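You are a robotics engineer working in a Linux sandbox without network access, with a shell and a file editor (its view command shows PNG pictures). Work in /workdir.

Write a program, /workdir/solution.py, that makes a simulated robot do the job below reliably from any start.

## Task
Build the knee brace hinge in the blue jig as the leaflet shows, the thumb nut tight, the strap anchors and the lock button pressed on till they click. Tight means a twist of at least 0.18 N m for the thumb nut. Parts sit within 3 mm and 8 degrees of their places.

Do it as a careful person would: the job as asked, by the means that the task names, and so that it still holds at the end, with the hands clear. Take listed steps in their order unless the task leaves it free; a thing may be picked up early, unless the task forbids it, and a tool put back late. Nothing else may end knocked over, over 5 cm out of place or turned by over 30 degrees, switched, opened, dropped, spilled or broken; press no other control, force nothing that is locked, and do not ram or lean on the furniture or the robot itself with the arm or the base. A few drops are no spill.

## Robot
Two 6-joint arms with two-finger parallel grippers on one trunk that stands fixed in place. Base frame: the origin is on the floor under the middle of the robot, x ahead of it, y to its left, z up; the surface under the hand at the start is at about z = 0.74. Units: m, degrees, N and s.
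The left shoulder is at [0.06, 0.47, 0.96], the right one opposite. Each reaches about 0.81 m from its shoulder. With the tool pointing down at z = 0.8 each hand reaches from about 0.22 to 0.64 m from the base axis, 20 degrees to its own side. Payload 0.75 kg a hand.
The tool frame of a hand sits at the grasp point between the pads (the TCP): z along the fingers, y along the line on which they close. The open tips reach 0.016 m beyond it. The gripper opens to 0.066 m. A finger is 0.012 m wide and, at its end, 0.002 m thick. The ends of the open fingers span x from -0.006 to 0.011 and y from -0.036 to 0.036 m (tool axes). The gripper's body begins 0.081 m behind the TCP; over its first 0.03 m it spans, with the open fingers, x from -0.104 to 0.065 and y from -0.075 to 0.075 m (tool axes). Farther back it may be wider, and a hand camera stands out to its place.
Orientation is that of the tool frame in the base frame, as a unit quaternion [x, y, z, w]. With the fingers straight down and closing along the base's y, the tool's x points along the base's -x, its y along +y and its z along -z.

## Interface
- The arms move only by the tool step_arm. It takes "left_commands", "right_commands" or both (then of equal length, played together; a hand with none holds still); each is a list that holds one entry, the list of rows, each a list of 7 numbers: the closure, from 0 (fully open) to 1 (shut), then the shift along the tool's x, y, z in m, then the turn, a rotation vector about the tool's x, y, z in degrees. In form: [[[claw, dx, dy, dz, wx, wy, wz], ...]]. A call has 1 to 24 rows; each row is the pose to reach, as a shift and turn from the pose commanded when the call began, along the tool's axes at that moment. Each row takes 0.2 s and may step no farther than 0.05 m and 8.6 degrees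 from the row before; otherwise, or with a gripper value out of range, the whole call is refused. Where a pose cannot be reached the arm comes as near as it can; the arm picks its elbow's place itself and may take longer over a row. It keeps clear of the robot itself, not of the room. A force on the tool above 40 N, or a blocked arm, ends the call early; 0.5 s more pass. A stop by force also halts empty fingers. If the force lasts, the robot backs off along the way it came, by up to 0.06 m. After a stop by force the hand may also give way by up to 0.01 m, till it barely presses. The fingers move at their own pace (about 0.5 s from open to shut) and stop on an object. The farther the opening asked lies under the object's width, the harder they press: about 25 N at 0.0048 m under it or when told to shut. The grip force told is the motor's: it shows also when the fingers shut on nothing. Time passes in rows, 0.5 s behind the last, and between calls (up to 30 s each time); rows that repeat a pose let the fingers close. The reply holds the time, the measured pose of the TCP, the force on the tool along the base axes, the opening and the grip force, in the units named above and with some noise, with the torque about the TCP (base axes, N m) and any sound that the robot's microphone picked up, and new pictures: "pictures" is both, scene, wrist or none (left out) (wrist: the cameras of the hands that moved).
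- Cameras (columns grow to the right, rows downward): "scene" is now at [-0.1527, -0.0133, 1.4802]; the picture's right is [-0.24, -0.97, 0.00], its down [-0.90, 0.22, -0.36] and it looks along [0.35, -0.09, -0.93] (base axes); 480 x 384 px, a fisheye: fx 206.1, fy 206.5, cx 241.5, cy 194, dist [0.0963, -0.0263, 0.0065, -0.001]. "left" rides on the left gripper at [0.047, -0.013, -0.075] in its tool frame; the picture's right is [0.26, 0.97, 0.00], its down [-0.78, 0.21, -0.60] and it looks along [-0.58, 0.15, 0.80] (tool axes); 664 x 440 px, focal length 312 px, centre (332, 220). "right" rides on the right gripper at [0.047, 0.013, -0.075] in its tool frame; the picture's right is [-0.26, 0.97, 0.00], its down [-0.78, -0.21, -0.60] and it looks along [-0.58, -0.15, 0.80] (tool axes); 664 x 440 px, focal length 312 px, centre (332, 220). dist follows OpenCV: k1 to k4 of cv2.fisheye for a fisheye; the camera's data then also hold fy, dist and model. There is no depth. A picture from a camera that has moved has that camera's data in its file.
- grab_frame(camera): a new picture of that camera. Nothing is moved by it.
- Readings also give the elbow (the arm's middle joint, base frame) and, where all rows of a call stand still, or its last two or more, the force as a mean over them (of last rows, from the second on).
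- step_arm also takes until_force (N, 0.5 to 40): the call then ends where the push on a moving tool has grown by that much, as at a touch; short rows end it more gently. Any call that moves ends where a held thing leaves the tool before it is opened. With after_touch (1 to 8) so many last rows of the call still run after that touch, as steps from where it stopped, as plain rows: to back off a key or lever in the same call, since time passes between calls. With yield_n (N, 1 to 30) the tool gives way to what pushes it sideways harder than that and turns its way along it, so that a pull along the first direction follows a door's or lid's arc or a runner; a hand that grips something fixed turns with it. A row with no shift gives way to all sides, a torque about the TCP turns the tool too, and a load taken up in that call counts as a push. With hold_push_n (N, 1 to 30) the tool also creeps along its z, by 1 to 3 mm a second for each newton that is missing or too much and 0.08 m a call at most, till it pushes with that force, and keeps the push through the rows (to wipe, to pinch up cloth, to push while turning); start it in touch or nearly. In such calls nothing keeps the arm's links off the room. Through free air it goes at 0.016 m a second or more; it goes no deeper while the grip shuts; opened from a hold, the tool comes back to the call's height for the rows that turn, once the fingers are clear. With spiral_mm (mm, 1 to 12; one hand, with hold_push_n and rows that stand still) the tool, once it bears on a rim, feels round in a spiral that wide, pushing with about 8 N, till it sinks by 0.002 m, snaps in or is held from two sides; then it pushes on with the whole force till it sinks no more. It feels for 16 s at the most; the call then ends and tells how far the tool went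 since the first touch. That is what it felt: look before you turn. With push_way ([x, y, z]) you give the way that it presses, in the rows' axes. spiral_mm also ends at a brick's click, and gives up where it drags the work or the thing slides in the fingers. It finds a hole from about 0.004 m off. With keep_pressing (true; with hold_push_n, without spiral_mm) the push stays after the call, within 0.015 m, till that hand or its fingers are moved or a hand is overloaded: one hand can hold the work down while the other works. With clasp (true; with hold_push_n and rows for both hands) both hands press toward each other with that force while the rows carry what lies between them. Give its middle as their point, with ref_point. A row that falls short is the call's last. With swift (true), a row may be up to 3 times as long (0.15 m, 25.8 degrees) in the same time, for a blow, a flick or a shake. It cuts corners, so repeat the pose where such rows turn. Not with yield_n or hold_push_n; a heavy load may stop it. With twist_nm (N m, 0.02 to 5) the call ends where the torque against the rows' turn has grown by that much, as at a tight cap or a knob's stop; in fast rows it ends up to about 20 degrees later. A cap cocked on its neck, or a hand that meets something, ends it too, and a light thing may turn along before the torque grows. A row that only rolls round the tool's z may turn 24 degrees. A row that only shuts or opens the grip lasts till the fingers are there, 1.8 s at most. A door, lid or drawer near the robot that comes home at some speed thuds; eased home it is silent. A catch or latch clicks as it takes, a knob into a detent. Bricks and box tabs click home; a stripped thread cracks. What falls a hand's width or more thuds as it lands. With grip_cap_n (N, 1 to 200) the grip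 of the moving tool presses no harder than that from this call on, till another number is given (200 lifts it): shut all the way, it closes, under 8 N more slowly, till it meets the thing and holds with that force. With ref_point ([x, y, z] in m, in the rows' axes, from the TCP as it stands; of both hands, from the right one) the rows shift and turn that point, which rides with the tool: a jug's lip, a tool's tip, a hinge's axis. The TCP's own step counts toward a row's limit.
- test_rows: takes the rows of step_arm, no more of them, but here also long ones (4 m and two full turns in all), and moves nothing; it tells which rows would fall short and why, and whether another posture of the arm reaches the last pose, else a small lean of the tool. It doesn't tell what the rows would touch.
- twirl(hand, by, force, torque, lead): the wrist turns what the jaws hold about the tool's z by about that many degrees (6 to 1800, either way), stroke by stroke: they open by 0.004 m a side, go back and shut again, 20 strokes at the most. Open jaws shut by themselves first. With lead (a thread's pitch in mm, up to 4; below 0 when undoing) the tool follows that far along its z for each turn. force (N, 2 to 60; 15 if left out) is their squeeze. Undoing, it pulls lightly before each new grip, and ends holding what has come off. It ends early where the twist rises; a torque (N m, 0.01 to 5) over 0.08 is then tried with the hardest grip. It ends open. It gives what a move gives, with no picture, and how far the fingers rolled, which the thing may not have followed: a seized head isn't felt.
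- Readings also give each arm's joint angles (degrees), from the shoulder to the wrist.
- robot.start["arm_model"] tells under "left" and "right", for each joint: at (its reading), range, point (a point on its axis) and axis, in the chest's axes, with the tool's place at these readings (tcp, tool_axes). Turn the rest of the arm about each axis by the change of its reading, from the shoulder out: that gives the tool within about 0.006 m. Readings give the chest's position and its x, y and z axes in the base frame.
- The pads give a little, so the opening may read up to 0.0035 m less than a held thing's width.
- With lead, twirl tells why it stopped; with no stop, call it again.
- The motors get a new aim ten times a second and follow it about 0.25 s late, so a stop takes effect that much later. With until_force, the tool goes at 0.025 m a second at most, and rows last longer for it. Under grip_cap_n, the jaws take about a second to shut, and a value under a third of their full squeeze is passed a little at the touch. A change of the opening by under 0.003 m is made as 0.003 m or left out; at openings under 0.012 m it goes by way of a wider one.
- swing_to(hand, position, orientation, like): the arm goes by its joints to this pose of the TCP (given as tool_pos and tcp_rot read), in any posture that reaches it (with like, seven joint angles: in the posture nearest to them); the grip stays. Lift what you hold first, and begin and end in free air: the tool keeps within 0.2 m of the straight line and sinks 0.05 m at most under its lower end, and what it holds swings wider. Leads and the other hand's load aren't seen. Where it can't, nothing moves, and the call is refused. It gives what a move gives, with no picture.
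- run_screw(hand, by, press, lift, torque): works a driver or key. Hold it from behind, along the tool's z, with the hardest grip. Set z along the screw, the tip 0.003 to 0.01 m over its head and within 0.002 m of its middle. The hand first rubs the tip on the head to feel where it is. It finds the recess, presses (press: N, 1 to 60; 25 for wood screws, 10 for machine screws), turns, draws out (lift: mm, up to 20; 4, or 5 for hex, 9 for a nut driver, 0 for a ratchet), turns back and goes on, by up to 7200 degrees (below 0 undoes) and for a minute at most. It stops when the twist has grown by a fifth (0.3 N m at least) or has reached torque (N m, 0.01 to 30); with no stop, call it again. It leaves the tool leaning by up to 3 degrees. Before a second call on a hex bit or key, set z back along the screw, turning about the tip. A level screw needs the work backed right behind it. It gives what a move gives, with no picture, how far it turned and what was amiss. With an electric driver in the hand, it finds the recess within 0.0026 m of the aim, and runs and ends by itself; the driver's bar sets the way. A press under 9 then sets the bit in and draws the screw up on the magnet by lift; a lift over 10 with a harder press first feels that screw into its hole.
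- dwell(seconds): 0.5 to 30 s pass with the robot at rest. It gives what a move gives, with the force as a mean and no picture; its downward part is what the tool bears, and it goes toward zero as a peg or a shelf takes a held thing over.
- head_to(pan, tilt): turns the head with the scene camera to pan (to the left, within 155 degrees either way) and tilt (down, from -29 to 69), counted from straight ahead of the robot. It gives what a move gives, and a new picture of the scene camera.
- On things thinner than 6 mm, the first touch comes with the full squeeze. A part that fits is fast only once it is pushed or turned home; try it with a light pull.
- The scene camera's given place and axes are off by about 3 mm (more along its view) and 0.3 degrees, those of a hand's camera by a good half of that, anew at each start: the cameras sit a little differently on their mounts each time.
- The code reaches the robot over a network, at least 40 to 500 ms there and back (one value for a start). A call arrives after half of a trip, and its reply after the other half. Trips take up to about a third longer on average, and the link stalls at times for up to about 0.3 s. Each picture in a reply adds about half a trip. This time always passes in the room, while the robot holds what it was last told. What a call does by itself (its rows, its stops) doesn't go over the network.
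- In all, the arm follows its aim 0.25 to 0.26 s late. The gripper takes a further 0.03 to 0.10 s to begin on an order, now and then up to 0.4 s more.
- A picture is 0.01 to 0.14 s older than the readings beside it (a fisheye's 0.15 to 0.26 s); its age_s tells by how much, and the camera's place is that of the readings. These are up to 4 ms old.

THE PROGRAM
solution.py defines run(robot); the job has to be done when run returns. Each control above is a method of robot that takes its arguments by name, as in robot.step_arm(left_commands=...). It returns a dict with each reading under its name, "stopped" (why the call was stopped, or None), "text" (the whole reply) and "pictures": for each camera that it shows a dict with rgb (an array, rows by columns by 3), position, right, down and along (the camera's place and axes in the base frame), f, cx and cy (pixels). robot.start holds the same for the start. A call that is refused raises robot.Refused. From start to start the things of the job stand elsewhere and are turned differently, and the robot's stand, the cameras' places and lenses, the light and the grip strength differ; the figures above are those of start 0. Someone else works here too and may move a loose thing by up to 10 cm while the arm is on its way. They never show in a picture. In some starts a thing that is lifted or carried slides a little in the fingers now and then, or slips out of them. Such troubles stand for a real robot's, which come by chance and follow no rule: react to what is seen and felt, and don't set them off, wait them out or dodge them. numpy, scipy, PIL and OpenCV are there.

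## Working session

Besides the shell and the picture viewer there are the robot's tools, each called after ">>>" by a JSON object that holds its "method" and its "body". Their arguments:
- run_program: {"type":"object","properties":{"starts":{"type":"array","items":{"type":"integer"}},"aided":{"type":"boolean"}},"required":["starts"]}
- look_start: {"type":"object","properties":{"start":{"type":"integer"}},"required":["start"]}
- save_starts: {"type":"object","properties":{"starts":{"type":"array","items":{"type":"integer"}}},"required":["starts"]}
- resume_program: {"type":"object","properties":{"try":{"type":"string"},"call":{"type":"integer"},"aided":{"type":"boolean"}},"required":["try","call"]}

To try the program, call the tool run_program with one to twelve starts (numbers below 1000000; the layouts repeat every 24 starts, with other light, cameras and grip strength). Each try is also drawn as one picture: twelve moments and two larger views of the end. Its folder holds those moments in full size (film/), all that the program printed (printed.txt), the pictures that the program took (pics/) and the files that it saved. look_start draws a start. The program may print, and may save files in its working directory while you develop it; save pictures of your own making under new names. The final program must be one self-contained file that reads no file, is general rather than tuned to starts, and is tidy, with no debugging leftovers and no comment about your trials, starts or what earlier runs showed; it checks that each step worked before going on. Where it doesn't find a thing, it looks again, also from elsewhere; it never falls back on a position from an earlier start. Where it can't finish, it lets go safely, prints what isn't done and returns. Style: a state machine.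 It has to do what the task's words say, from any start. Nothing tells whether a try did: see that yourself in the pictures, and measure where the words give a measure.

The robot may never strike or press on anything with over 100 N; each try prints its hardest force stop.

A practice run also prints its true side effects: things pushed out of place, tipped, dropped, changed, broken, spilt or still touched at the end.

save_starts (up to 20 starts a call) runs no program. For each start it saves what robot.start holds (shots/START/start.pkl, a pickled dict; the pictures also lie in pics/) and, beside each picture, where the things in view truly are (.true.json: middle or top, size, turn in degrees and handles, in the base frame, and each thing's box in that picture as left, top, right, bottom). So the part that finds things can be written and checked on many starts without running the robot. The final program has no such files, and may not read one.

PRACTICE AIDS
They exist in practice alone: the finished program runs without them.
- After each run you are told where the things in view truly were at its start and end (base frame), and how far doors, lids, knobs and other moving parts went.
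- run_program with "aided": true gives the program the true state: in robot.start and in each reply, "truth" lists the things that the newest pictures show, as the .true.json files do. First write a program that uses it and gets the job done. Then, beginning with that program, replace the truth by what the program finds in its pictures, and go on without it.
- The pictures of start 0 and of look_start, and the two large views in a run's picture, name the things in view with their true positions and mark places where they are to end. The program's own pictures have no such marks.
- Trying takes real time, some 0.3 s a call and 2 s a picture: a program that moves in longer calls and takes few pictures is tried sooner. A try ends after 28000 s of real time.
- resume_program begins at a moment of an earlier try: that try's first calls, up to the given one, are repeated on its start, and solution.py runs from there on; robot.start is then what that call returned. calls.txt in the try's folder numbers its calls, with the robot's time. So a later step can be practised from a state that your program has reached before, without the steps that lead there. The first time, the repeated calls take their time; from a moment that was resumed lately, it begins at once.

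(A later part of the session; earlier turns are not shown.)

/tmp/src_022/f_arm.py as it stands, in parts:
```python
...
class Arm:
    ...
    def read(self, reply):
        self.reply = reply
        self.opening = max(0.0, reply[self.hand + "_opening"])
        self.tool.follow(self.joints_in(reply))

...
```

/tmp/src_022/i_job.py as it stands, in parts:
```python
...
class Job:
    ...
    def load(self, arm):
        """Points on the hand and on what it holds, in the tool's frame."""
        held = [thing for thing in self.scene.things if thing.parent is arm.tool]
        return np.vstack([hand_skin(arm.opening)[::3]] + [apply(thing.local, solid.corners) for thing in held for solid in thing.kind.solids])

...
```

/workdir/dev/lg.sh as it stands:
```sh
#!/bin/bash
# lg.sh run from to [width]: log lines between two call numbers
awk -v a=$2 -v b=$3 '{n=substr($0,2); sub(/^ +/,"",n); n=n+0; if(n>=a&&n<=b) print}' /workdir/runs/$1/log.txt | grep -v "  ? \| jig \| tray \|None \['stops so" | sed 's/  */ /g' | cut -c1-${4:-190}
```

View /workdir/runs/024_start5/film.png

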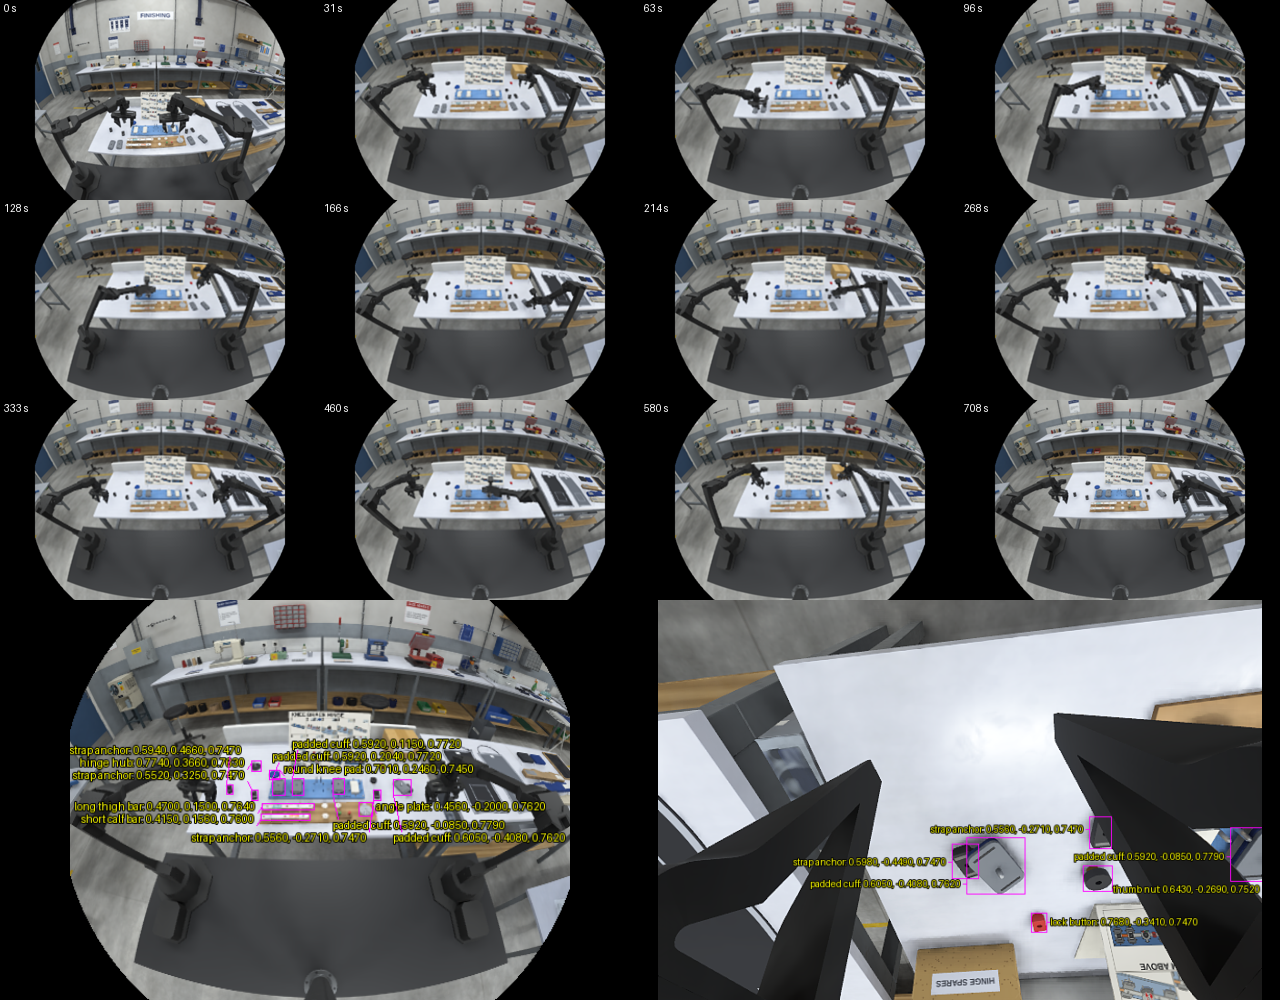

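```bash
cd /workdir && cat src/d_arm_model.py; python3 - <<'EOF'
import pickle,numpy as np
np.set_printoptions(suppress=True,linewidth=200,precision=4)
for s in (0,1,2,4,5,6,7,8):
    C=pickle.load(open(f'runs/024_start{s}/calls.pkl','rb'))
    prev=None
    for n,name,kw,r in C:
        if name in('step_arm','swing_to'):
            h='left' if 'left_commands' in kw or kw.get('hand')=='left' else 'right'
            ex=[l for l in r['text'].split('\n') if 'out of reach' in l or 'stopped in' in l or ('joints allow' not in l and 'hand' in l)]
            if ex and not(s in(5,6,8) and 'out of reach' in ex[0] and prev and n-prev<40): print(s,n,h,r[h+'_joint angles'],r[h+'_tool_pos'],[e[:150] for e in ex]); 
            if ex: prev=n
EOF
```

```text
# ---------------------------------------------------------------- the arms' geometry

UPPER_ARM, FOREARM, HAND, FULL_OPENING = 0.3059, 0.3, 0.2, 0.066
JOINT_LOW = np.array([-170, -85, 19, -170, -98, -170])
JOINT_HIGH = np.array([170, 81, 160, 170, 120, 170])
JOINT_ZERO = np.array([0, 11.31, -11.31, 0, 0, 0]) * DEG


def shoulder(hand):
    return np.array([0.06, 0.47 * SIDE[hand], 0.96])


def camera_mount(hand):
    side = SIDE[hand]
    right, along = np.array([0.2563 * side, 0.9666, 0]), np.array([-0.5769, 0.1523 * side, 0.8025])
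    axes = Rotation.from_matrix(np.c_[right, np.cross(along, right), along]).as_matrix()
    return pose([0.0471, -0.0125 * side, -0.0753], axes)


def forward(hand, q):
    """The tool's pose at these joint angles, and how a step of it follows from a step of the joints."""
    side = SIDE[hand]
    axes = ([0, 0, -side], [0, 1, 0], [0, 1, 0], [0, 0, -side], [0, 1, 0], [0, 0, -side])
    links = (0, UPPER_ARM, FOREARM, 0, 0, HAND)
    rotation, point, joints = np.eye(3), shoulder(hand), []
    for axis, angle, link in zip(axes, q, links):
        joints.append((point, rotation @ axis))
        rotation = rotation @ turn(np.multiply(axis, angle))
        point = point + rotation[:, 2] * link
    points, ways = np.array(joints).transpose(1, 0, 2)
    return pose(point, rotation), np.c_[np.cross(ways, point - points), ways].T


def joints_for(hand, tool, near=None):
    """Elbow-up joint angles for a tool pose; of the two wrist postures, the one that is nearer to near."""
    side = SIDE[hand]
    wrist = tool[:3, 3] - HAND * tool[:3, 2] - shoulder(hand)
    length = min(norm(wrist), UPPER_ARM + FOREARM - 1e-6)
    heading = np.arctan2(wrist[1], wrist[0])
    elbow = np.arccos(np.clip((length ** 2 - UPPER_ARM ** 2 - FOREARM ** 2) / (2 * UPPER_ARM * FOREARM), -1, 1))
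    lift = np.arctan2(norm(wrist[:2]), wrist[2]) - np.arctan2(FOREARM * np.sin(elbow), UPPER_ARM + FOREARM * np.cos(elbow))
    rest = (rot_z(heading) @ rot_y(lift + elbow)).T @ tool[:3, :3]
    roll, bend, spin = np.arctan2(rest[1, 2], rest[0, 2]), np.arccos(np.clip(rest[2, 2], -1, 1)), np.arctan2(rest[2, 1], -rest[2, 0])
    options = [np.array([-side * heading, lift, elbow, wrap(-side * (roll + flip)), bend * sign, wrap(-side * (spin + flip))])
               for flip, sign in ((0, 1), (np.pi, -1))]
    if near is None:
        return min(options, key=lambda q: abs(q[3]))
    return min(options, key=lambda q: np.abs(q - near)[3:].sum())


def weight_torques(hand, q):
    """About what the arm's own weight asks of each joint."""
    tool, slopes = forward(hand, q)
    torques = slopes.T @ lever(-0.11 * tool[:3, 2]).T @ [0, 0, -9.0, 0, 0, 0]
    return torques + np.array([0, 3.8 * np.sin(q[1]), 0, 0, 0, 0]) + np.array([0, 1.4, 1.4, 0, 0, 0]) * np.sin(q[1] + q[2])


def leaning(heading, tilt):
    """The tool's orientation with the fingers leaning toward heading by tilt, and closing level."""
    return rot_z(heading) @ rot_y(-tilt) @ np.diag([-1.0, 1.0, -1.0])


def heading_to(hand, point):
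    return np.arctan2(point[1] - shoulder(hand)[1], point[0] - shoulder(hand)[0])


def stretch(hand, tool):
    """How far the wrist would be from the shoulder."""
    return norm(tool[:3, 3] - HAND * tool[:3, 2] - shoulder(hand))
0 502 left [28.8, 69.5, 0.0, 14.0, 5.1, 91.3, -63.2] [0.5928, 0.1567, 0.8447] ['left hand out of reach, approached as far as the arm can: row 1 (row 1: joint 2 at its end (1 is at the shoulder); short by 0.006 m and 0.0 degrees)']
1 62 left [3.9, 18.4, 0.0, 118.6, -1.7, 26.4, -2.0] [0.4724, 0.4444, 0.815] ['stopped in row 5 (left hand): the held thing left the tool; the commanded pose is now the measured one']
1 416 left [28.7, 30.4, 0.0, 101.8, 28.0, 40.2, -86.9] [0.4363, 0.1952, 0.8003] ['stopped in row 5 (left hand): the held thing left the tool; the commanded pose is now the measured one']
2 48 left [10.5, 16.3, 0.0, 129.0, -30.8, 23.3, 70.9] [0.4226, 0.4444, 0.7955] ['stopped in row 5 (left hand): the held thing left the tool; the commanded pose is now the measured one']
2 142 right [23.8, 23.8, 0.0, 112.4, -11.4, 31.1, 43.0] [0.46, -0.3156, 0.8] ['stopped in row 5 (right hand): the held thing left the tool; the commanded pose is now the measured one']
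4 97 right [24.6, 27.3, 0.0, 117.0, 14.7, 0.1, 7.4] [0.4985, -0.2696, 0.7937] ["right hand out of reach, approached as far as the arm can: row 10 (row 10: the arm can't take that pose from this posture; short by 0.011 m and 1.0 de"]
4 99 right [-4.8, 31.6, 0.0, 120.4, 81.3, 37.0, -90.1] [0.4759, -0.3855, 0.7703] ['stopped in row 7 (right hand): the force on the tool passed its limit at 42 N (the readings are from after the stop); the commanded pose is now the me']
4 309 left [29.2, 32.9, 0.0, 96.3, 28.7, 43.2, -85.9] [0.4491, 0.1772, 0.8055] ['stopped in row 5 (left hand): the held thing left the tool; the commanded pose is now the measured one']
4 479 left [37.3, 49.3, 0.0, 68.6, -25.6, 43.5, 5.8] [0.5748, 0.1522, 0.7934] ['stopped in row 20 (left hand): the arm was blocked (hand on something outside); the commanded pose is now the measured one']
4 800 left [47.1, 56.2, 0.0, 58.6, -50.1, 25.8, 61.2] [0.5818, 0.0071, 0.825] ['stopped in row 8 (left hand): the torque grew by the amount asked; the commanded pose is now the measured one']
4 803 left [31.4, 66.7, 0.0, 35.8, 47.5, 51.1, -75.6] [0.5904, 0.0112, 0.8293] ['stopped in row 24 (left hand): the held thing left the tool; the commanded pose is now the measured one']
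5 92 right [15.0, 28.5, 0.0, 113.7, -66.4, -0.8, 58.5] [0.5449, -0.3372, 0.801] ["right hand out of reach, approached as far as the arm can: row 8 (row 8: the arm can't take that pose from this posture; short by 0.018 m and 1.0 degr"]
5 124 right [-16.5, 47.5, 0.0, 67.7, -172.6, -53.9, 111.3] [0.6137, -0.6122, 0.7964] ['stopped in row 8 (right hand): the force on the tool passed its limit at 43 N (the readings are from after the stop); the commanded pose is now the me']
6 64 left [20.0, 24.2, 0.0, 122.1, 34.8, -0.9, -5.8] [0.4896, 0.3153, 0.7952] ["left hand out of reach, approached as far as the arm can: row 10 (row 10: the arm can't take that pose from this posture; short by 0.019 m and 2.0 deg"]
6 76 left [-10.2, 22.9, 0.0, 135.3, -97.4, -28.4, 99.1] [0.4079, 0.4369, 0.7667] ['stopped in row 7 (left hand): the force on the tool passed its limit at 40 N (the readings are from after the stop); the commanded pose is now the mea']
6 161 right [-25.1, 61.8, 0.0, 49.1, -128.9, -64.6, 75.3] [0.6738, -0.6027, 0.8059] ['stopped in row 11 (right hand): the arm was blocked; the commanded pose is now the measured one']
6 358 right [30.5, 44.2, 0.0, 91.0, -61.1, 21.6, 75.7] [0.5826, -0.237, 0.7632] ['stopped in row 16 (right hand): the force on the tool passed its limit at 41 N (the readings are from after the stop); the commanded pose is now the m']
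7 479 left [29.7, 68.8, 0.0, 13.8, 4.0, 92.4, -54.9] [0.5882, 0.1521, 0.8539] ['left hand out of reach, approached as far as the arm can: row 4 (row 4: joint 2 at its end (1 is at the shoulder); short by 0.006 m and 1.0 degrees)']
8 122 right [13.8, 27.8, 0.0, 114.7, -56.6, -1.0, 51.4] [0.543, -0.3486, 0.802] ["right hand out of reach, approached as far as the arm can: row 9 (row 9: the arm can't take that pose from this posture; short by 0.037 m and 2.0 degr"]
8 229 right [39.6, 10.9, 0.0, 130.9, 66.8, 1.6, -30.7] [0.3824, -0.1968, 0.8495] ["right hand out of reach, approached as far as the arm can: row 15 (row 15: the arm can't take that pose from this posture; short by 0.005 m and 1.0 de"]
```

```bash
cd /workdir && dev/lg.sh 024_start4 474 482; python3 - <<'EOF'
import pickle,numpy as np
np.set_printoptions(suppress=True,linewidth=200,precision=4)
C=pickle.load(open('runs/024_start4/calls.pkl','rb'))
for n,name,kw,r in C:
    if 475<=n<=481 and name=='step_arm':
        print(n,r['left_tool_pos'],r['left_joint angles'],r['left_force'],r['left_opening']); 
        if n==479: print(np.array(kw['left_commands'][0]))
EOF
echo; dev/lg.sh 024_start1 166 215 | grep -v glide; echo; dev/lg.sh 024_start1 405 440 | grep -v glide
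```

```text
[474 671.7] left thigh bar 0.96 n172 d [-0.8 2.5 -0.6 1.1 1.6 -0.2] s 9 | seen [595.9 12.3 770.7] true [0.593, 0.113] foot 0.771 yaw -89.0 tilt 0
[474 671.7] entered (-0.6, -1.4): miss [ 0.8 2.6 -0.3] [0.1 0.1 0.5] F [0. 2. 1.] open 21.1
[474 671.7] == release step 7 cpu 38 at 01:10:26
[476 675.0] == check step 7 cpu 38 at 01:10:30
[478 678.0] left thigh bar 0.90 n154 d [ 1.2 -0.5 -0.1 -0.2 -0.2 0.4] s 2 | seen [595.9 11.9 771. ] true [0.593, 0.114] foot 0.771 yaw -89.0 tilt 0
[478 678.0] left hub 0.85 n23 d [-0.4 -0.1 -0.3 -0. 0.1 0.1] s 2 | seen [595.3 12.1 761.5] true [0.601, 0.01] foot 0.762 yaw -89.0 tilt 0
[478 678.0] left cuff 0.84 n156 d [-2.4 0.6 -0.1 3. -4. 1. ] s 34 | seen [592.3 208. 759.6] true [0.591, 0.205] foot 0.759 yaw -90.0 tilt 0
[478 678.0] left cuff 0.95 n155 d [ 0.5 1.7 0.5 0.4 -0.2 0.1] s 8 | seen [593.7 117.8 759.3] true [0.592, 0.115] foot 0.759 yaw -90.0 tilt 0
[478 678.0] left washer 0.00 n0 d [0. 0. 0. 0. 0. 0.] s 0
[478 678.0] sits thigh bar [ 0.5 -0.1 -0.2] tilt 0.1 turned 0.1
[478 678.0] == next_step step 7 cpu 38 at 01:10:37
[478 678.0] == choose step 8 cpu 38 at 01:10:37
[478 678.0] plan washer left cost 6.3 tilt 39 drop 5.9 relay False skew 0
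[478 678.0] == pick step 8 cpu 38 at 01:10:37
[479 683.3] ! step_arm stopped in row 20 (left hand): the arm was blocked (hand on something outside); the commanded pose is now the measured one ['stops so far: 2, the hardest at 42 N', 'st
[479 683.3] == recover step 8 cpu 38 at 01:10:51
[481 686.2] == choose step 8 cpu 38 at 01:10:56
[481 686.2] plan washer left cost 6.3 tilt 39 drop 5.9 relay False skew 0
[481 686.2] == pick step 8 cpu 39 at 01:10:56
475 [0.5912, 0.1508, 0.7809] [29.4, 70.8, 0.0, 23.6, 5.0, 80.6, -64.5] [-4.6, 2.1, 0.9] 0.0281
476 [0.5909, 0.1507, 0.7842] [29.4, 70.6, 0.0, 23.5, 5.0, 80.9, -64.5] [-0.8, 0.2, -0.9] 0.0281
477 [0.5928, 0.1831, 0.7882] [26.4, 61.2, 0.0, 41.6, 6.0, 71.3, -69.0] [6.2, -4.1, 9.0] 0.0655
479 [0.5748, 0.1522, 0.7934] [37.3, 49.3, 0.0, 68.6, -25.6, 43.5, 5.8] [-2.8, 2.6, 0.7] 0.0384
[[  0.4242  -0.0131   0.0072  -0.007   -2.79    -1.62     0.5   ]
 [  0.4242  -0.0146   0.0048  -0.0048  -2.5     -1.43     0.5   ]
 [  0.4242  -0.0175   0.0082  -0.0188  -3.73    -1.96     0.63  ]
 [  0.4242  -0.0183   0.008   -0.0188  -3.89    -1.84     0.28  ]
 [  0.4242  -0.0205   0.0073  -0.0187  -4.36    -1.51    -0.73  ]
 [  0.4242  -0.0241   0.0061  -0.0187  -5.13    -1.02    -2.34  ]
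 [  0.4242  -0.0289   0.0044  -0.0187  -6.2     -0.44    -4.45  ]
 [  0.4242  -0.0349   0.0022  -0.0188  -7.56     0.15    -6.99  ]
 [  0.4242  -0.0418  -0.0009  -0.0179  -9.12     0.71    -9.86  ]
 [  0.4242  -0.0501  -0.0041  -0.0191 -11.09     1.     -12.98  ]
 [  0.4242  -0.0592  -0.0084  -0.0193 -13.18     1.09   -16.27  ]
 [  0.4242  -0.0691  -0.0134  -0.0194 -15.4      0.85   -19.64  ]
 [  0.4242  -0.0798  -0.0193  -0.0195 -17.67     0.23   -23.01  ]
 [  0.4242  -0.0912  -0.0262  -0.0193 -19.9     -0.79   -26.33  ]
 [  0.4242  -0.1019  -0.0351  -0.014  -21.69    -1.83   -29.51  ]
 [  0.4242  -0.1126  -0.0453  -0.0072 -23.23    -3.12   -32.52  ]
 [  0.4242  -0.1258  -0.0547  -0.0089 -24.94    -5.45   -35.39  ]
 [  0.4242  -0.1391  -0.065   -0.0107 -26.26    -8.09   -38.06  ]
 [  0.4242  -0.1522  -0.0761  -0.0125 -27.13   -10.92   -40.52  ]
 [  0.4242  -0.1649  -0.0879  -0.0142 -27.55   -13.85   -42.76  ]
 [  0.4242  -0.177   -0.1002  -0.0158 -27.54   -16.74   -44.78  ]
 [  0.4242  -0.1881  -0.1125  -0.0172 -27.15   -19.49   -46.57  ]
 [  0.4242  -0.1981  -0.1246  -0.0184 -26.47   -22.     -48.14  ]
 [  0.4242  -0.2068  -0.136   -0.0193 -25.59   -24.22   -49.5   ]]
480 [0.5759, 0.1523, 0.7943] [37.2, 49.4, 0.0, 68.1, -25.2, 43.8, 5.2] [-1.2, 1.4, 1.7] 0.0442
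481 [0.5854, 0.1441, 0.8222] [37.2, 49.2, 0.0, 62.6, -22.5, 48.8, 1.4] [0.0, -0.5, -0.7] 0.0444

[166 237.6] left pad 0.97 n71 d [ 0.8 0.1 -0. 0.1 0.6 0.6] s 3 | seen [589.5 6.8 752.2] true [0.593, 0.01] foot 0.752 yaw -87.0 tilt 0
[166 237.6] sits pad [0.6 0.1 0. ] tilt 0.4 turned 0.0
[166 237.6] == next_step step 4 cpu 12 at 00:53:58
[166 237.6] == choose step 5 cpu 12 at 00:53:58
[166 237.6] plan hub left cost 4.4 tilt 39 drop 0.0 relay False skew 0
[166 237.6] == pick step 5 cpu 12 at 00:53:58
[169 244.9] left hub 0.89 n72 d [-0.5 -0.5 -0. 0.1 0.1 -0.2] s 1 | seen [741.9 436. 739.9] true [0.752, 0.439] foot 0.74 yaw -98.0 tilt 0
[170 247.8] hover: miss [-1.3 1.4 11.1] [ 0.1 0. -0.2] F [-5. -3. 1.] open 18.7
[171 247.8] left hub 0.93 n120 d [-0.3 -0.4 0.3 -0. 0.1 -0.1] s 1 | seen [741.8 436. 740.3] true [0.752, 0.439] foot 0.74 yaw -98.0 tilt 0
[174 251.5] grasp: miss [ 0.7 0.7 -1.3] [ 0.1 -0.2 0.1] F [-3. -2. 2.] open 18.7
[175 252.7] opening 6.6 of 8
[176 254.3] == place step 5 cpu 14 at 00:54:24
[178 259.3] left hub 0.91 n114 d [ 0.7 -0.2 -3.1 -0.1 -0.2 -1.4] s 27 | seen [561.4 18. 815. ] true [0.572, 0.021] foot 0.815 yaw -92.0 tilt 0
[179 261.7] hover: miss [-1.8 4.1 7.6] [0.2 0.2 0.2] F [-4. 2. 0.] open 6.6
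[180 261.7] left hub 0.91 n113 d [ 0. -0. -0. 0.1 0. -0. ] s 0 | seen [588.1 11.3 804.8] true [0.599, 0.015] foot 0.805 yaw -90.0 tilt 0
[183 265.9] hover: miss [-0. 2.7 9.8] [ 0.1 -0.5 -0. ] F [-3. 1. 0.] open 6.6
[188 272.0] sink 34.7: miss [2.4 0.3 5.8] [-0. -0.5 0.3] F [-7. 2. 2.] open 6.6
[189 273.0] sink 5.8: miss [2.4 0.3 5.7] [-0. -0.5 0.3] F [-6. 3. 3.] open 6.6
[190 274.0] sink 5.7: miss [2.5 0.3 5.7] [-0. -0.5 0.3] F [-8. 3. 4.] open 6.6
[191 274.0] left hub 0.86 n98 d [-0. 0.2 -0.2 0.4 -0.1 -0.3] s 0 | seen [590.7 6.5 767.7] true [0.601, 0.01] foot 0.767 yaw -89.0 tilt 0
[191 274.0] entered (-0.6, 0): miss [2.5 0.6 5.5] [ 0.5 -0.5 0.1] F [-8. 3. 4.] open 6.6
[194 277.1] sink 12.0: miss [ 1.8 -0.1 10.9] [-0.1 -0.4 -0.3] F [ 4. -2. -0.] open 6.6
[195 278.5] sink 10.9: miss [ 4.3 0.9 11.1] [-0.3 -1.1 -0.1] F [1. 0. 0.] open 6.6
[196 278.5] left hub 0.86 n100 d [-0. -0.1 -0. -0.1 -0. 0. ] s 0 | seen [592.6 5.9 773.4] true [0.603, 0.01] foot 0.772 yaw -90.0 tilt 1
[196 278.5] entered (-0.6, 0): miss [ 4.4 0.8 11.2] [-0.3 -1.2 -0.1] F [1. 0. 0.] open 6.6
[199 281.5] sink 9.9: miss [ 3.9 0.1 11.1] [-0.2 -1.3 -0. ] F [-1. 1. 0.] open 6.6
[200 282.9] sink 11.1: miss [ 7.6 0.2 11.8] [-0.4 -2.1 -0.1] F [-0. 1. 1.] open 6.6
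[201 282.9] left hub 0.85 n100 d [-0.5 0.4 -0.2 0.6 1.1 1.6] s 2 | seen [594.6 4.7 773.7] true [0.605, 0.009] foot 0.774 yaw -88.0 tilt 1
[201 282.9] entered (-0.6, 0): miss [ 6.7 0.6 11.4] [-0.2 -1. 1.4] F [-0. 1. 1.] open 6.6
[205 289.4] hover: miss [ -1.2 2.3 -17.7] [-0.1 -0. 0.3] F [-5. 1. 1.] open 6.6
[206 289.4] left hub 0.85 n100 d [-0.3 -0.6 0.2 -1.1 0.4 -1.6] s 2 | seen [586.2 9.5 779.7] true [0.597, 0.013] foot 0.779 yaw -94.0 tilt 2
[207 291.8] hover: miss [-1.4 4.2 8.3] [-0.2 0.3 0. ] F [-4. 2. -0.] open 6.6
[212 298.2] sink 34.5: miss [ 4.8 1.6 12.3] [-0.1 -0.6 0.4] F [-1. 1. 2.] open 6.6
[213 299.6] sink 12.3: miss [5.5 1.4 6. ] [-0.1 -0.7 0.4] F [-5. 1. 6.] open 6.6
[214 300.6] sink 6.0: miss [5.6 1.5 5.9] [-0.1 -0.8 0.5] F [-5. 3. 6.] open 6.6
[215 301.6] sink 5.9: miss [5.6 1.5 5.9] [-0.1 -0.8 0.5] F [-6. 3. 7.] open 6.6

[405 531.1] left washer 0.90 n35 d [ 0.2 0.6 0.1 -0.1 -0.2 -0. ] s 1 | seen [588.5 7. 768.1] true [0.592, 0.01] foot 0.768 yaw -64.0 tilt 0
[405 531.1] left hub 0.87 n88 d [ 0.4 -0.4 0. 0.2 0. -0.1] s 1 | seen [588.9 6.7 762.1] true [0.6, 0.01] foot 0.762 yaw -90.0 tilt 0
[405 531.1] sits washer [-0. 0.3 -0.1] tilt 0.1 turned 0.0
[405 531.1] == next_step step 6 cpu 23 at 01:04:29
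[405 531.1] == choose step 7 cpu 23 at 01:04:29
[405 531.1] plan thigh bar left cost 4.9 tilt 23 drop 0.0 relay False skew 0
[405 531.1] == pick step 7 cpu 23 at 01:04:29
[407 536.6] left thigh bar 0.98 n168 d [-0.4 -0.1 -0.3 0.1 -0. 0. ] s 1 | seen [434.3 48.5 757.7] true [0.439, 0.156] foot 0.758 yaw -91.0 tilt 0
[408 539.3] hover: miss [-3.9 0.5 9.5] [ 0. -0. 0.2] F [-1. -2. 0.] open 34.1
[409 539.3] left thigh bar 0.98 n207 d [ 0. -0.5 -0.3 -0. -0. -0. ] s 2 | seen [434.3 48.1 757.7] true [0.439, 0.156] foot 0.758 yaw -91.0 tilt 0
[414 543.9] grasp: miss [0.6 0.5 0.1] [ 0. -0.1 -0. ] F [-1. -1. 1.] open 34.1
[415 545.0] opening 20.9 of 22
[416 546.6] ! step_arm stopped in row 5 (left hand): the held thing left the tool; the commanded pose is now the measured one ['stopped in row 5 (left hand): the held thing left the tool; th
[416 546.6] == recover step 7 cpu 23 at 01:04:54
[418 549.8] == search step 7 cpu 23 at 01:04:58
[420 554.6] left thigh bar 0.98 n163 d [ 0.8 2.8 -0.2 -0. -0. 0.4] s 2 | seen [435.1 51.1 757.7] true [0.439, 0.159] foot 0.758 yaw -91.0 tilt 0
[420 554.6] == choose step 7 cpu 24 at 01:05:07
[420 554.6] plan thigh bar left cost 5.0 tilt 23 drop 0.0 relay False skew 0
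[420 554.6] == pick step 7 cpu 24 at 01:05:07
[422 560.5] left thigh bar 0.98 n101 d [-0.6 0.2 -0.2 0. -0. -0.2] s 3 | seen [434.4 50.8 757.7] true [0.439, 0.159] foot 0.758 yaw -91.0 tilt 0
[423 565.0] hover: miss [ 6.5 3.3 110. ] [ 0.5 -1.3 -0.4] F [ 1. -1. 1.] open 33.9
[424 565.0] left thigh bar 0.96 n93 d [-0.4 0.1 -0.3 0.1 -0.1 -0.1] s 2 | seen [434.4 50.8 757.5] true [0.439, 0.159] foot 0.758 yaw -91.0 tilt 0
[425 568.6] hover: miss [ 5.4 1.7 108.2] [ 0.4 -0.8 -0.7] F [ 0. -1. 2.] open 33.9
[426 572.0] hover: miss [ 5.2 0.2 107.4] [-0.1 -0.6 -0.4] F [-1. -1. 0.] open 33.9
[427 572.0] left thigh bar 0.96 n101 d [-0.2 0. -0.1 0. -0. -0.1] s 1 | seen [434.4 50.8 757.7] true [0.439, 0.159] foot 0.758 yaw -91.0 tilt 0
[428 575.7] hover: miss [ 5.9 1.7 108.7] [ 0.3 -1.2 -0.6] F [-0. -0. 0.] open 33.9
[429 579.1] hover: miss [ 5.1 1.3 107.9] [ 0.4 -0.7 -0.6] F [ 1. -1. 0.] open 33.9
[434 584.0] grasp: miss [ 5.5 4.5 91.5] [ 0.8 -0.9 -0.5] F [1. 1. 1.] open 33.9
[435 585.3] opening 0.0 of 22
[437 588.5] == choose step 7 cpu 24 at 01:05:55
[437 588.5] plan thigh bar left cost 5.0 tilt 23 drop 0.0 relay False skew 0
[437 588.5] == pick step 7 cpu 24 at 01:05:55
[439 591.5] left thigh bar 0.97 n96 d [-0.2 0.1 -0.2 0.1 -0. -0.1] s 0 | seen [434.4 50.8 757.6] true [0.439, 0.159] foot 0.758 yaw -91.0 tilt 0
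[440 596.0] hover: miss [ 6. 4. 113.7] [ 0.7 -1.1 -0.5] F [ 1. 1. -0.] open 34.1
```

```bash
cd /workdir && cat > /tmp/f.py <<'EOF'
import sys,re
run,a,b=sys.argv[1],int(sys.argv[2]),int(sys.argv[3]); name=sys.argv[4]
L=[l for l in open(f'/workdir/runs/{run}/log.txt').read().splitlines()]
P=[]
for l in L:
    m=re.match(r'\[\s*(\d+)\s+([\d.]+)\] (.*)',l)
    if m and a<=int(m[1])<=b: P.append((int(m[1]),re.sub(r'\s+',' ',m[3]).replace('[ ','[')))
P=[p for p in P if re.match(r' (hover|glide|sink|entered)',p[1]) or (name+' 0.' in p[1])]
for i,(n,s) in enumerate(P):
    if s.startswith(' glide') and i+1<len(P) and P[i+1][1].startswith(' glide'): continue
    print(n,re.sub(r' open.*','',s)[:150])
EOF
python3 /tmp/f.py 024_start7 262 345 "thigh bar"; echo; python3 /tmp/f.py 024_start4 325 372 "thigh bar"
```

```text
265  left thigh bar 0.90 n159 d [-0.1 0.3 -0.4 0.2 0.3 -0.1] s 1 | seen [588.5 42.2 834. ] true [0.593, 0.146] foot 0.835 yaw -91.0 tilt 0
266  hover: miss [1. -2.3 13.4] [0.3 0. 0.2] F [-2. -3. -0.]
267  left thigh bar 0.86 n158 d [-0. -0. 0.1 -0. 0.4 0. ] s 0 | seen [586. 10.9 823.5] true [0.59, 0.114] foot 0.823 yaw -90.0 tilt 1
271  glide: miss [-0.2 0.5 0.9] [0.2 -0.1 0.1] F [-1. -3. 0.]
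272  sink 39.4: miss [1.7 3.7 16. ] [1. -0.8 -0. ] F [-1. 0. 6.]
273  sink 16.0: miss [1.6 3.7 15.9] [1. -0.7 -0. ] F [1. 1. 3.]
274  sink 15.9: miss [1.6 3.7 15.9] [1. -0.7 -0. ] F [1. 1. 4.]
275  left thigh bar 0.96 n170 d [-1. -0.2 -1.5 0.6 -0.2 -0.4] s 5 | seen [590.7 9.9 785.2] true [0.596, 0.113] foot 0.785 yaw -91.0 tilt 1
275  entered (-0.6, 0): miss [1.9 2.5 14.2] [1.2 -0.2 -0.5] F [1. 1. 4.]
278  sink 25.0: miss [0.8 2. 21.1] [1.3 -0.7 0. ] F [-1. -0. 1.]
279  sink 21.1: miss [0.5 3. 15.1] [1.3 -0.6 0.1] F [-1. -2. 4.]
280  left thigh bar 0.96 n172 d [-1.5 -0.2 -1.4 0.5 0. -0.6] s 6 | seen [591.1 11. 784.5] true [0.595, 0.115] foot 0.784 yaw -90.0 tilt 1
280  entered (-0.6, 0): miss [0.6 1.6 13.5] [1.4 -0.1 -0.4] F [-1. -2. 4.]
283  sink 14.4: miss [1.3 2.1 15.6] [1.6 -0.7 -0.2] F [-1. -2. 3.]
284  sink 15.6: miss [1.7 2.2 15.8] [1.6 -0.9 -0.2] F [-1. -1. 6.]
285  left thigh bar 0.96 n169 d [-1. -0.1 -2.2 0.9 0.3 -0.4] s 9 | seen [591.2 10. 784.5] true [0.595, 0.113] foot 0.784 yaw -90.0 tilt 1
285  entered (-0.6, 0): miss [1.7 1.3 13.5] [1.3 -0. -0.6] F [-1. -1. 6.]
289  hover: miss [0.1 -2.1 -11.5] [-0.2 -0.1 0. ] F [0. 0. 1.]
290  left thigh bar 0.94 n165 d [0. 0.2 -3.1 1.3 1.8 0.1] s 15 | seen [588.2 13. 794.7] true [0.591, 0.116] foot 0.794 yaw -89.0 tilt 2
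291  hover: miss [2. -1.4 -0.4] [0.2 0.2 -0.2] F [1. 1. 0.]
292  hover: miss [1.2 0.4 10.6] [0.1 -0.1 -0.1] F [-0. 0. 1.]
293  left thigh bar 0.84 n151 d [0.3 0. -0. -0. -0. 0.1] s 1 | seen [590.8 11.3 820. ] true [0.593, 0.115] foot 0.82 yaw -90.0 tilt 0
296  glide: miss [-0.1 0.7 0.6] [0.1 -0.3 0.2] F [2. 1. 1.]
297  sink 39.1: miss [0.8 0.1 25.6] [0.1 -0.6 0.1] F [1. -0. 2.]
298  sink 25.6: miss [0.9 0.4 22. ] [0.1 -0.7 0.1] F [-0. -1. 2.]
299  sink 22.0: miss [0.9 0.5 17.2] [0.1 -0.6 0.1] F [0. 0. 3.]
300  left thigh bar 0.53 n94 d [5.9 1.8 1.1 -0.9 -4.4 2.3] s 50 | seen [596.7 13.6 789.4] true [0.594, 0.116] foot 0.775 yaw -89.0 tilt 9
300  entered (-2.2, 0): miss [-0.9 6.6 18.3] [4.6 -1.6 2.3] F [0. 0. 3.]
303  sink 31.3: miss [1. 4.7 20.1] [0.6 -0.7 0.4] F [-2. -5. 5.]
304  sink 20.1: miss [0.1 5. 19.3] [0.6 -0.5 0.5] F [-1. -2. 4.]
305  sink 19.3: miss [0.1 5. 19.3] [0.6 -0.5 0.5] F [-2. -0. 4.]
306  left thigh bar 0.57 n107 d [-0.3 -4. 9. -3.2 1.2 -0.2] s 58 | seen [594.5 8.4 799.4] true [0.596, 0.115] foot 0.782 yaw -90.0 tilt 7
306  entered (-2.2, 0): miss [4.2 4.3 28.2] [-0.6 -3.6 0.3] F [-2. -0. 4.]
309  sink 42.3: miss [2.3 6.4 25.6] [1.3 -1.1 0.5] F [0. 1. 1.]
310  sink 25.6: miss [2.4 6.8 21.7] [1.3 -1.1 0.7] F [-1. -1. 3.]
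311  sink 21.7: miss [2.6 6.9 22.1] [1.3 -1.2 0.7] F [-1. 0. 4.]
312  left thigh bar 0.63 n122 d [0.3 0.3 8.6 -3.3 -2.4 0.2] s 51 | seen [597.1 10.3 801.4] true [0.598, 0.117] foot 0.782 yaw -90.0 tilt 7
312  entered (-2.2, 0): miss [2.4 6.9 30.3] [3.7 -4.5 0.9] F [-1. 0. 4.]
316  hover: miss [-0. 2.6 6.8] [-0.2 0.2 0.1] F [4. 7. -1.]
317  left thigh bar 0.91 n176 d [-1.4 2.4 6.7 -2.3 3.8 -0.5] s 44 | seen [591. 12.1 822.6] true [0.595, 0.116] foot 0.814 yaw -90.0 tilt 5
318  hover: miss [-1.4 3.9 13.4] [0.7 -0.4 0. ] F [-0. 1. 0.]
319  hover: miss [-1.4 -0.4 7.5] [0.2 -0.1 -0.1] F [-1. -2. 0.]
320  left thigh bar 0.94 n184 d [-0. 0.3 0.2 0. 0.1 0. ] s 1 | seen [590.2 10.8 817.1] true [0.593, 0.114] foot 0.817 yaw -90.0 tilt 0
323  glide: miss [0.7 2.1 0.5] [0.5 -0.2 0.3] F [-0. -0. 1.]
324  hover: miss [-2.7 0.3 7.7] [-0.2 0. 0.2] F [-2. -6. -0.]
327  glide: miss [0.4 0.6 -0.1] [-0.1 0.1 0.1] F [-2. -4. 0.]
328  sink 38.4: miss [2.4 4.2 28.6] [0.7 -0.4 0.2] F [-0. -0. 1.]
329  sink 28.6: miss [2.3 3.1 21.4] [0.5 -0.3 0.2] F [-1. -1. 2.]
330  left thigh bar 0.54 n106 d [1.7 -2.5 2.5 -1.3 -1.2 0.6] s 18 | seen [595. 4.5 795.1] true [0.596, 0.111] foot 0.783 yaw -90.0 tilt 7
330  entered (1.0, 0): miss [4.4 4.7 23.8] [1.2 -1.5 0.7] F [-1. -1. 2.]
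333  sink 27.2: miss [0.2 2.9 18.9] [0.2 -0.3 0.4] F [-2. -3. 4.]
334  sink 18.9: miss [0.2 2.7 19. ] [0.2 -0.4 0.4] F [-1. -3. 4.]
335  sink 19.0: miss [0.2 2.7 19. ] [0.2 -0.4 0.4] F [-0. -3. 4.]
336  left thigh bar 0.45 n89 d [0.8 -2.8 2.7 -1.2 -2. 0.2] s 16 | seen [593.3 6.2 792.6] true [0.594, 0.115] foot 0.781 yaw -90.0 tilt 7
336  entered (1.0, 0): miss [0.3 2.8 18.8] [0.1 -0.4 0.4] F [-0. -3. 4.]
339  sink 27.4: miss [1.2 6.2 21. ] [1.7 -0.7 0.4] F [1. 4. 4.]
340  sink 21.0: miss [1.2 5.8 21.3] [1.7 -0.8 0.3] F [0. 4. 3.]
341  left thigh bar 0.49 n100 d [0.7 -6.3 2. -1. -4. 0.2] s 27 | seen [596.6 1.4 794.3] true [0.598, 0.114] foot 0.782 yaw -90.0 tilt 7
341  entered (1.0, 0): miss [1.3 6.1 21.3] [1.7 -0.8 0.3] F [0. 4. 3.]
345  hover: miss [1.8 -1.5 -2.2] [-0.1 -0. -0.2] F [3. 6. -1.]

328  glide: miss [0.5 1.1 -1. ] [0.4 -0. -0. ] F [-0. -2. 0.]
332  left thigh bar 0.85 n155 d [-1. 0.3 -0.2 0.2 0.2 -0.4] s 1 | seen [594.4 44.1 839.9] true [0.593, 0.145] foot 0.841 yaw -90.0 tilt 0
333  hover: miss [1.1 -2.2 10.6] [0.2 0.2 -0.1] F [-2. -5. 0.]
334  left thigh bar 0.81 n152 d [0.3 -0.3 0. -0.1 -0.1 0.1] s 1 | seen [592.3 12.5 820.8] true [0.59, 0.114] foot 0.821 yaw -90.0 tilt 0
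337  glide: miss [0.2 -0. -0.1] [0. 0. -0.2] F [-2. -5. 0.]
338  sink 38.4: miss [2.5 3.2 27.4] [0.7 -0.7 -0.2] F [-1. -2. 2.]
339  sink 27.4: miss [2.8 4.3 23.6] [0.9 -0.7 -0.1] F [-1. -0. 2.]
340  left thigh bar 0.58 n111 d [2.2 -1.4 7.7 -3.2 -2.3 0.9] s 64 | seen [600.7 9.7 802. ] true [0.596, 0.113] foot 0.784 yaw -89.0 tilt 7
340  entered (-0.6, 0): miss [4.2 6.2 31. ] [3.2 -3.9 0.8] F [-1. -0. 2.]
343  sink 33.0: miss [1.8 4.8 21.7] [0.6 -0.2 0.4] F [-0. 1. 1.]
344  sink 21.7: miss [2. 4.6 20.4] [0.5 -0.3 0.4] F [-0. -1. 5.]
345  sink 20.4: miss [2. 4.6 20.4] [0.5 -0.3 0.4] F [-0. -1. 3.]
346  left thigh bar 0.57 n111 d [2.6 -3.2 4.5 -2.8 -0.4 0.8] s 37 | seen [601.5 8.8 795.9] true [0.596, 0.115] foot 0.782 yaw -89.0 tilt 7
346  entered (-0.6, 0): miss [5.1 6.9 24.8] [0.9 -3. 1.2] F [-0. -1. 3.]
349  sink 34.2: miss [1.8 5.9 17.5] [0.6 -0.3 0.5] F [0. 0. 3.]
350  sink 17.5: miss [1.8 5.9 17.5] [0.6 -0.3 0.5] F [-2. -0. 3.]
351  sink 17.5: miss [1.8 5.8 17.5] [0.6 -0.3 0.5] F [-1. -1. 4.]
352  left thigh bar 0.45 n90 d [0.7 -3.9 2.8 -0.5 -1.1 0.3] s 23 | seen [600.9 8.1 791.2] true [0.596, 0.119] foot 0.782 yaw -90.0 tilt 7
352  entered (-0.6, 0): miss [1.9 5.7 17.3] [0.6 -0.3 0.5] F [-1. -1. 4.]
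356  hover: miss [-2.8 1. 15.5] [0.1 0.5 -0.4] F [-0. 1. -1.]
357  left thigh bar 0.37 n79 d [-1. -4.6 -0.8 2.1 -2.9 -0.3] s 12 | seen [594.4 13.4 824.3] true [0.593, 0.125] foot 0.821 yaw -91.0 tilt 6
361  glide: miss [-0.1 0.5 -1.7] [0.2 0.3 -0.1] F [3. 5. -1.]
362  sink 36.8: miss [2.7 3.9 20.2] [1.8 -0.5 -0.1] F [-0. 1. 1.]
363  sink 20.2: miss [3.2 4.8 18.1] [1.9 -0.6 -0. ] F [-3. -1. 3.]
364  sink 18.1: miss [3.2 4.7 18.1] [1.9 -0.6 -0. ] F [-1. -2. 4.]
365  left thigh bar 0.48 n99 d [0.2 -4.6 4.3 -1.2 -3.5 0.1] s 18 | seen [599. 7.6 793.5] true [0.596, 0.119] foot 0.782 yaw -91.0 tilt 7
365  entered (-2.2, 0): miss [3.3 4.4 18.2] [1.9 -0.7 -0.2] F [-1. -2. 4.]
368  sink 16.8: miss [1.2 2.6 16.7] [0.2 -0.2 0.1] F [-1. -5. 4.]
369  sink 16.7: miss [1.2 2.7 16.7] [0.2 -0.2 0.1] F [-2. -5. 4.]
370  left thigh bar 0.50 n100 d [0.3 -4.7 5.8 -1.8 -4.4 0.1] s 21 | seen [597.5 9.8 793.3] true [0.594, 0.121] foot 0.781 yaw -90.0 tilt 7
370  entered (-2.2, 0): miss [1.1 2.8 16.5] [0.2 -0.2 0.1] F [-2. -5. 4.]
```

```bash
cd /workdir && cat dev/zoom.py; ls runs/024_start7/ov | tr '\n' ' ' | cut -c1-1200; python3 - <<'EOF'
import pickle,numpy as np
np.set_printoptions(suppress=True,linewidth=200,precision=4)
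C=pickle.load(open('runs/024_start1/calls.pkl','rb'))
for n,name,kw,r in C:
    if 414<=n<=425 and name=='step_arm':
        a=np.array(kw['left_commands'][0]); print(n,len(a),a[-1],r['left_tool_pos'],r['left_joint angles'],r['stopped'])
EOF
```

```text
"""zoom.py run cols scale x0 y0 x1 y1 n... (raw=1 env for plain pictures) -> /tmp/a.png"""
import sys,glob,cv2,numpy as np
r=glob.glob(f'/workdir/runs/{sys.argv[1]}*')[0] if not sys.argv[1].startswith('/') else sys.argv[1]
cols=int(sys.argv[2]); s=float(sys.argv[3]); x0,y0,x1,y1=map(int,sys.argv[4:8]); ims=[]
for n in sys.argv[8:]:
    im=cv2.imread(f'{r}/ov/{int(n):03d}.jpg')
    if im is None: continue
    im=cv2.resize(im[y0:y1,x0:x1],None,fx=s,fy=s,interpolation=cv2.INTER_CUBIC); cv2.putText(im,n,(4,16),0,.6,(0,255,255),2); ims.append(im)
while len(ims)%cols: ims.append(ims[0]*0)
cv2.imwrite('/tmp/a.png',np.vstack([np.hstack(ims[i:i+cols]) for i in range(0,len(ims),cols)]))
005.jpg 007.jpg 009.jpg 011.jpg 013.jpg 015.jpg 017.jpg 019.jpg 021.jpg 023.jpg 025.jpg 027.jpg 029.jpg 031.jpg 040.jpg 042.jpg 050.jpg 054.jpg 056.jpg 058.jpg 067.jpg 069.jpg 078.jpg 082.jpg 084.jpg 086.jpg 096.jpg 098.jpg 105.jpg 109.jpg 111.jpg 113.jpg 115.jpg 117.jpg 119.jpg 121.jpg 123.jpg 125.jpg 127.jpg 129.jpg 131.jpg 133.jpg 139.jpg 141.jpg 143.jpg 145.jpg 147.jpg 149.jpg 158.jpg 160.jpg 165.jpg 169.jpg 171.jpg 173.jpg 182.jpg 184.jpg 186.jpg 194.jpg 196.jpg 201.jpg 205.jpg 207.jpg 209.jpg 215.jpg 217.jpg 223.jpg 227.jpg 229.jpg 231.jpg 238.jpg 240.jpg 249.jpg 253.jpg 255.jpg 257.jpg 265.jpg 267.jpg 275.jpg 276.jpg 280.jpg 281.jpg 285.jpg 286.jpg 290.jpg 293.jpg 300.jpg 301.jpg 306.jpg 307.jpg 312.jpg 313.jpg 317.jpg 320.jpg 330.jpg 331.jpg 336.jpg 337.jpg 341.jpg 342.jpg 346.jpg 352.jpg 359.jpg 360.jpg 364.jpg 365.jpg 369.jpg 370.jpg 374.jpg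 386.jpg 387.jpg 391.jpg 392.jpg 396.jpg 397.jpg 401.jpg 409.jpg 410.jpg 414.jpg 415.jpg 419.jpg 420.jpg 424.jpg 427.jpg 435.jpg 436.jpg 440.jpg 441.jpg 445.jpg 446.jpg 450.jpg 453.jpg 469.jpg 470.jpg 477.jpg 478.jpg 483.jpg 484.jpg 488.jpg 514.jpg 516.jpg 532.jpg 534.jpg 547.jpg 569.jpg 571.jpg 584.jpg 594.jpg 596.jpg 604.jpg 620.jpg 
414 1 [0.4848 0.     0.     0.     0.     0.     0.    ] [0.4367, 0.1951, 0.7687] [28.6, 34.5, 0.0, 102.2, 31.1, 36.1, -90.2] None
415 2 [1. 0. 0. 0. 0. 0. 0.] [0.4367, 0.1952, 0.7687] [28.6, 34.5, 0.0, 102.1, 31.0, 36.2, -90.2] None
416 5 [ 1.     -0.014   0.0082 -0.042  -1.29   -0.33   -0.07  ] [0.4363, 0.1952, 0.8003] [28.7, 30.4, 0.0, 101.8, 28.0, 40.2, -86.9] stopped in row 5 (left hand): the held thing left the tool; the commanded pose is now the measured one
417 2 [0.697 0.    0.    0.    0.    0.    0.   ] [0.436, 0.1958, 0.8001] [28.7, 30.4, 0.0, 101.8, 27.7, 40.3, -86.9] None
418 7 [ 0.697  -0.0512  0.0129 -0.125  -1.25   -0.83    0.29  ] [0.4382, 0.1923, 0.9256] [28.7, 18.3, 0.0, 94.2, 21.4, 58.2, -76.5] None
419 21 [  0.      -0.1082  -0.0686  -0.0307 -10.81    11.     -41.83  ] [0.3643, 0.1083, 0.9997] [50.8, 14.4, 0.0, 83.5, -2.3, 69.6, -0.4] None
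421 24 [ 0.4848  0.0706  0.1341  0.0767 11.92   -9.52   40.45  ] [0.4366, 0.2328, 0.9189] [24.0, 15.1, 0.0, 100.4, 22.5, 56.4, -81.1] None
423 18 [ 0.4848 -0.0216  0.0034  0.0528 -0.67   -0.81    0.35  ] [0.4406, 0.1924, 0.8782] [28.4, 22.0, 0.0, 98.7, 24.4, 49.5, -80.1] None
425 14 [ 0.4848 -0.0002 -0.0004  0.0002  0.01    0.      0.06  ] [0.4387, 0.1932, 0.8762] [28.6, 21.9, 0.0, 99.0, 24.0, 49.4, -80.0] None
```

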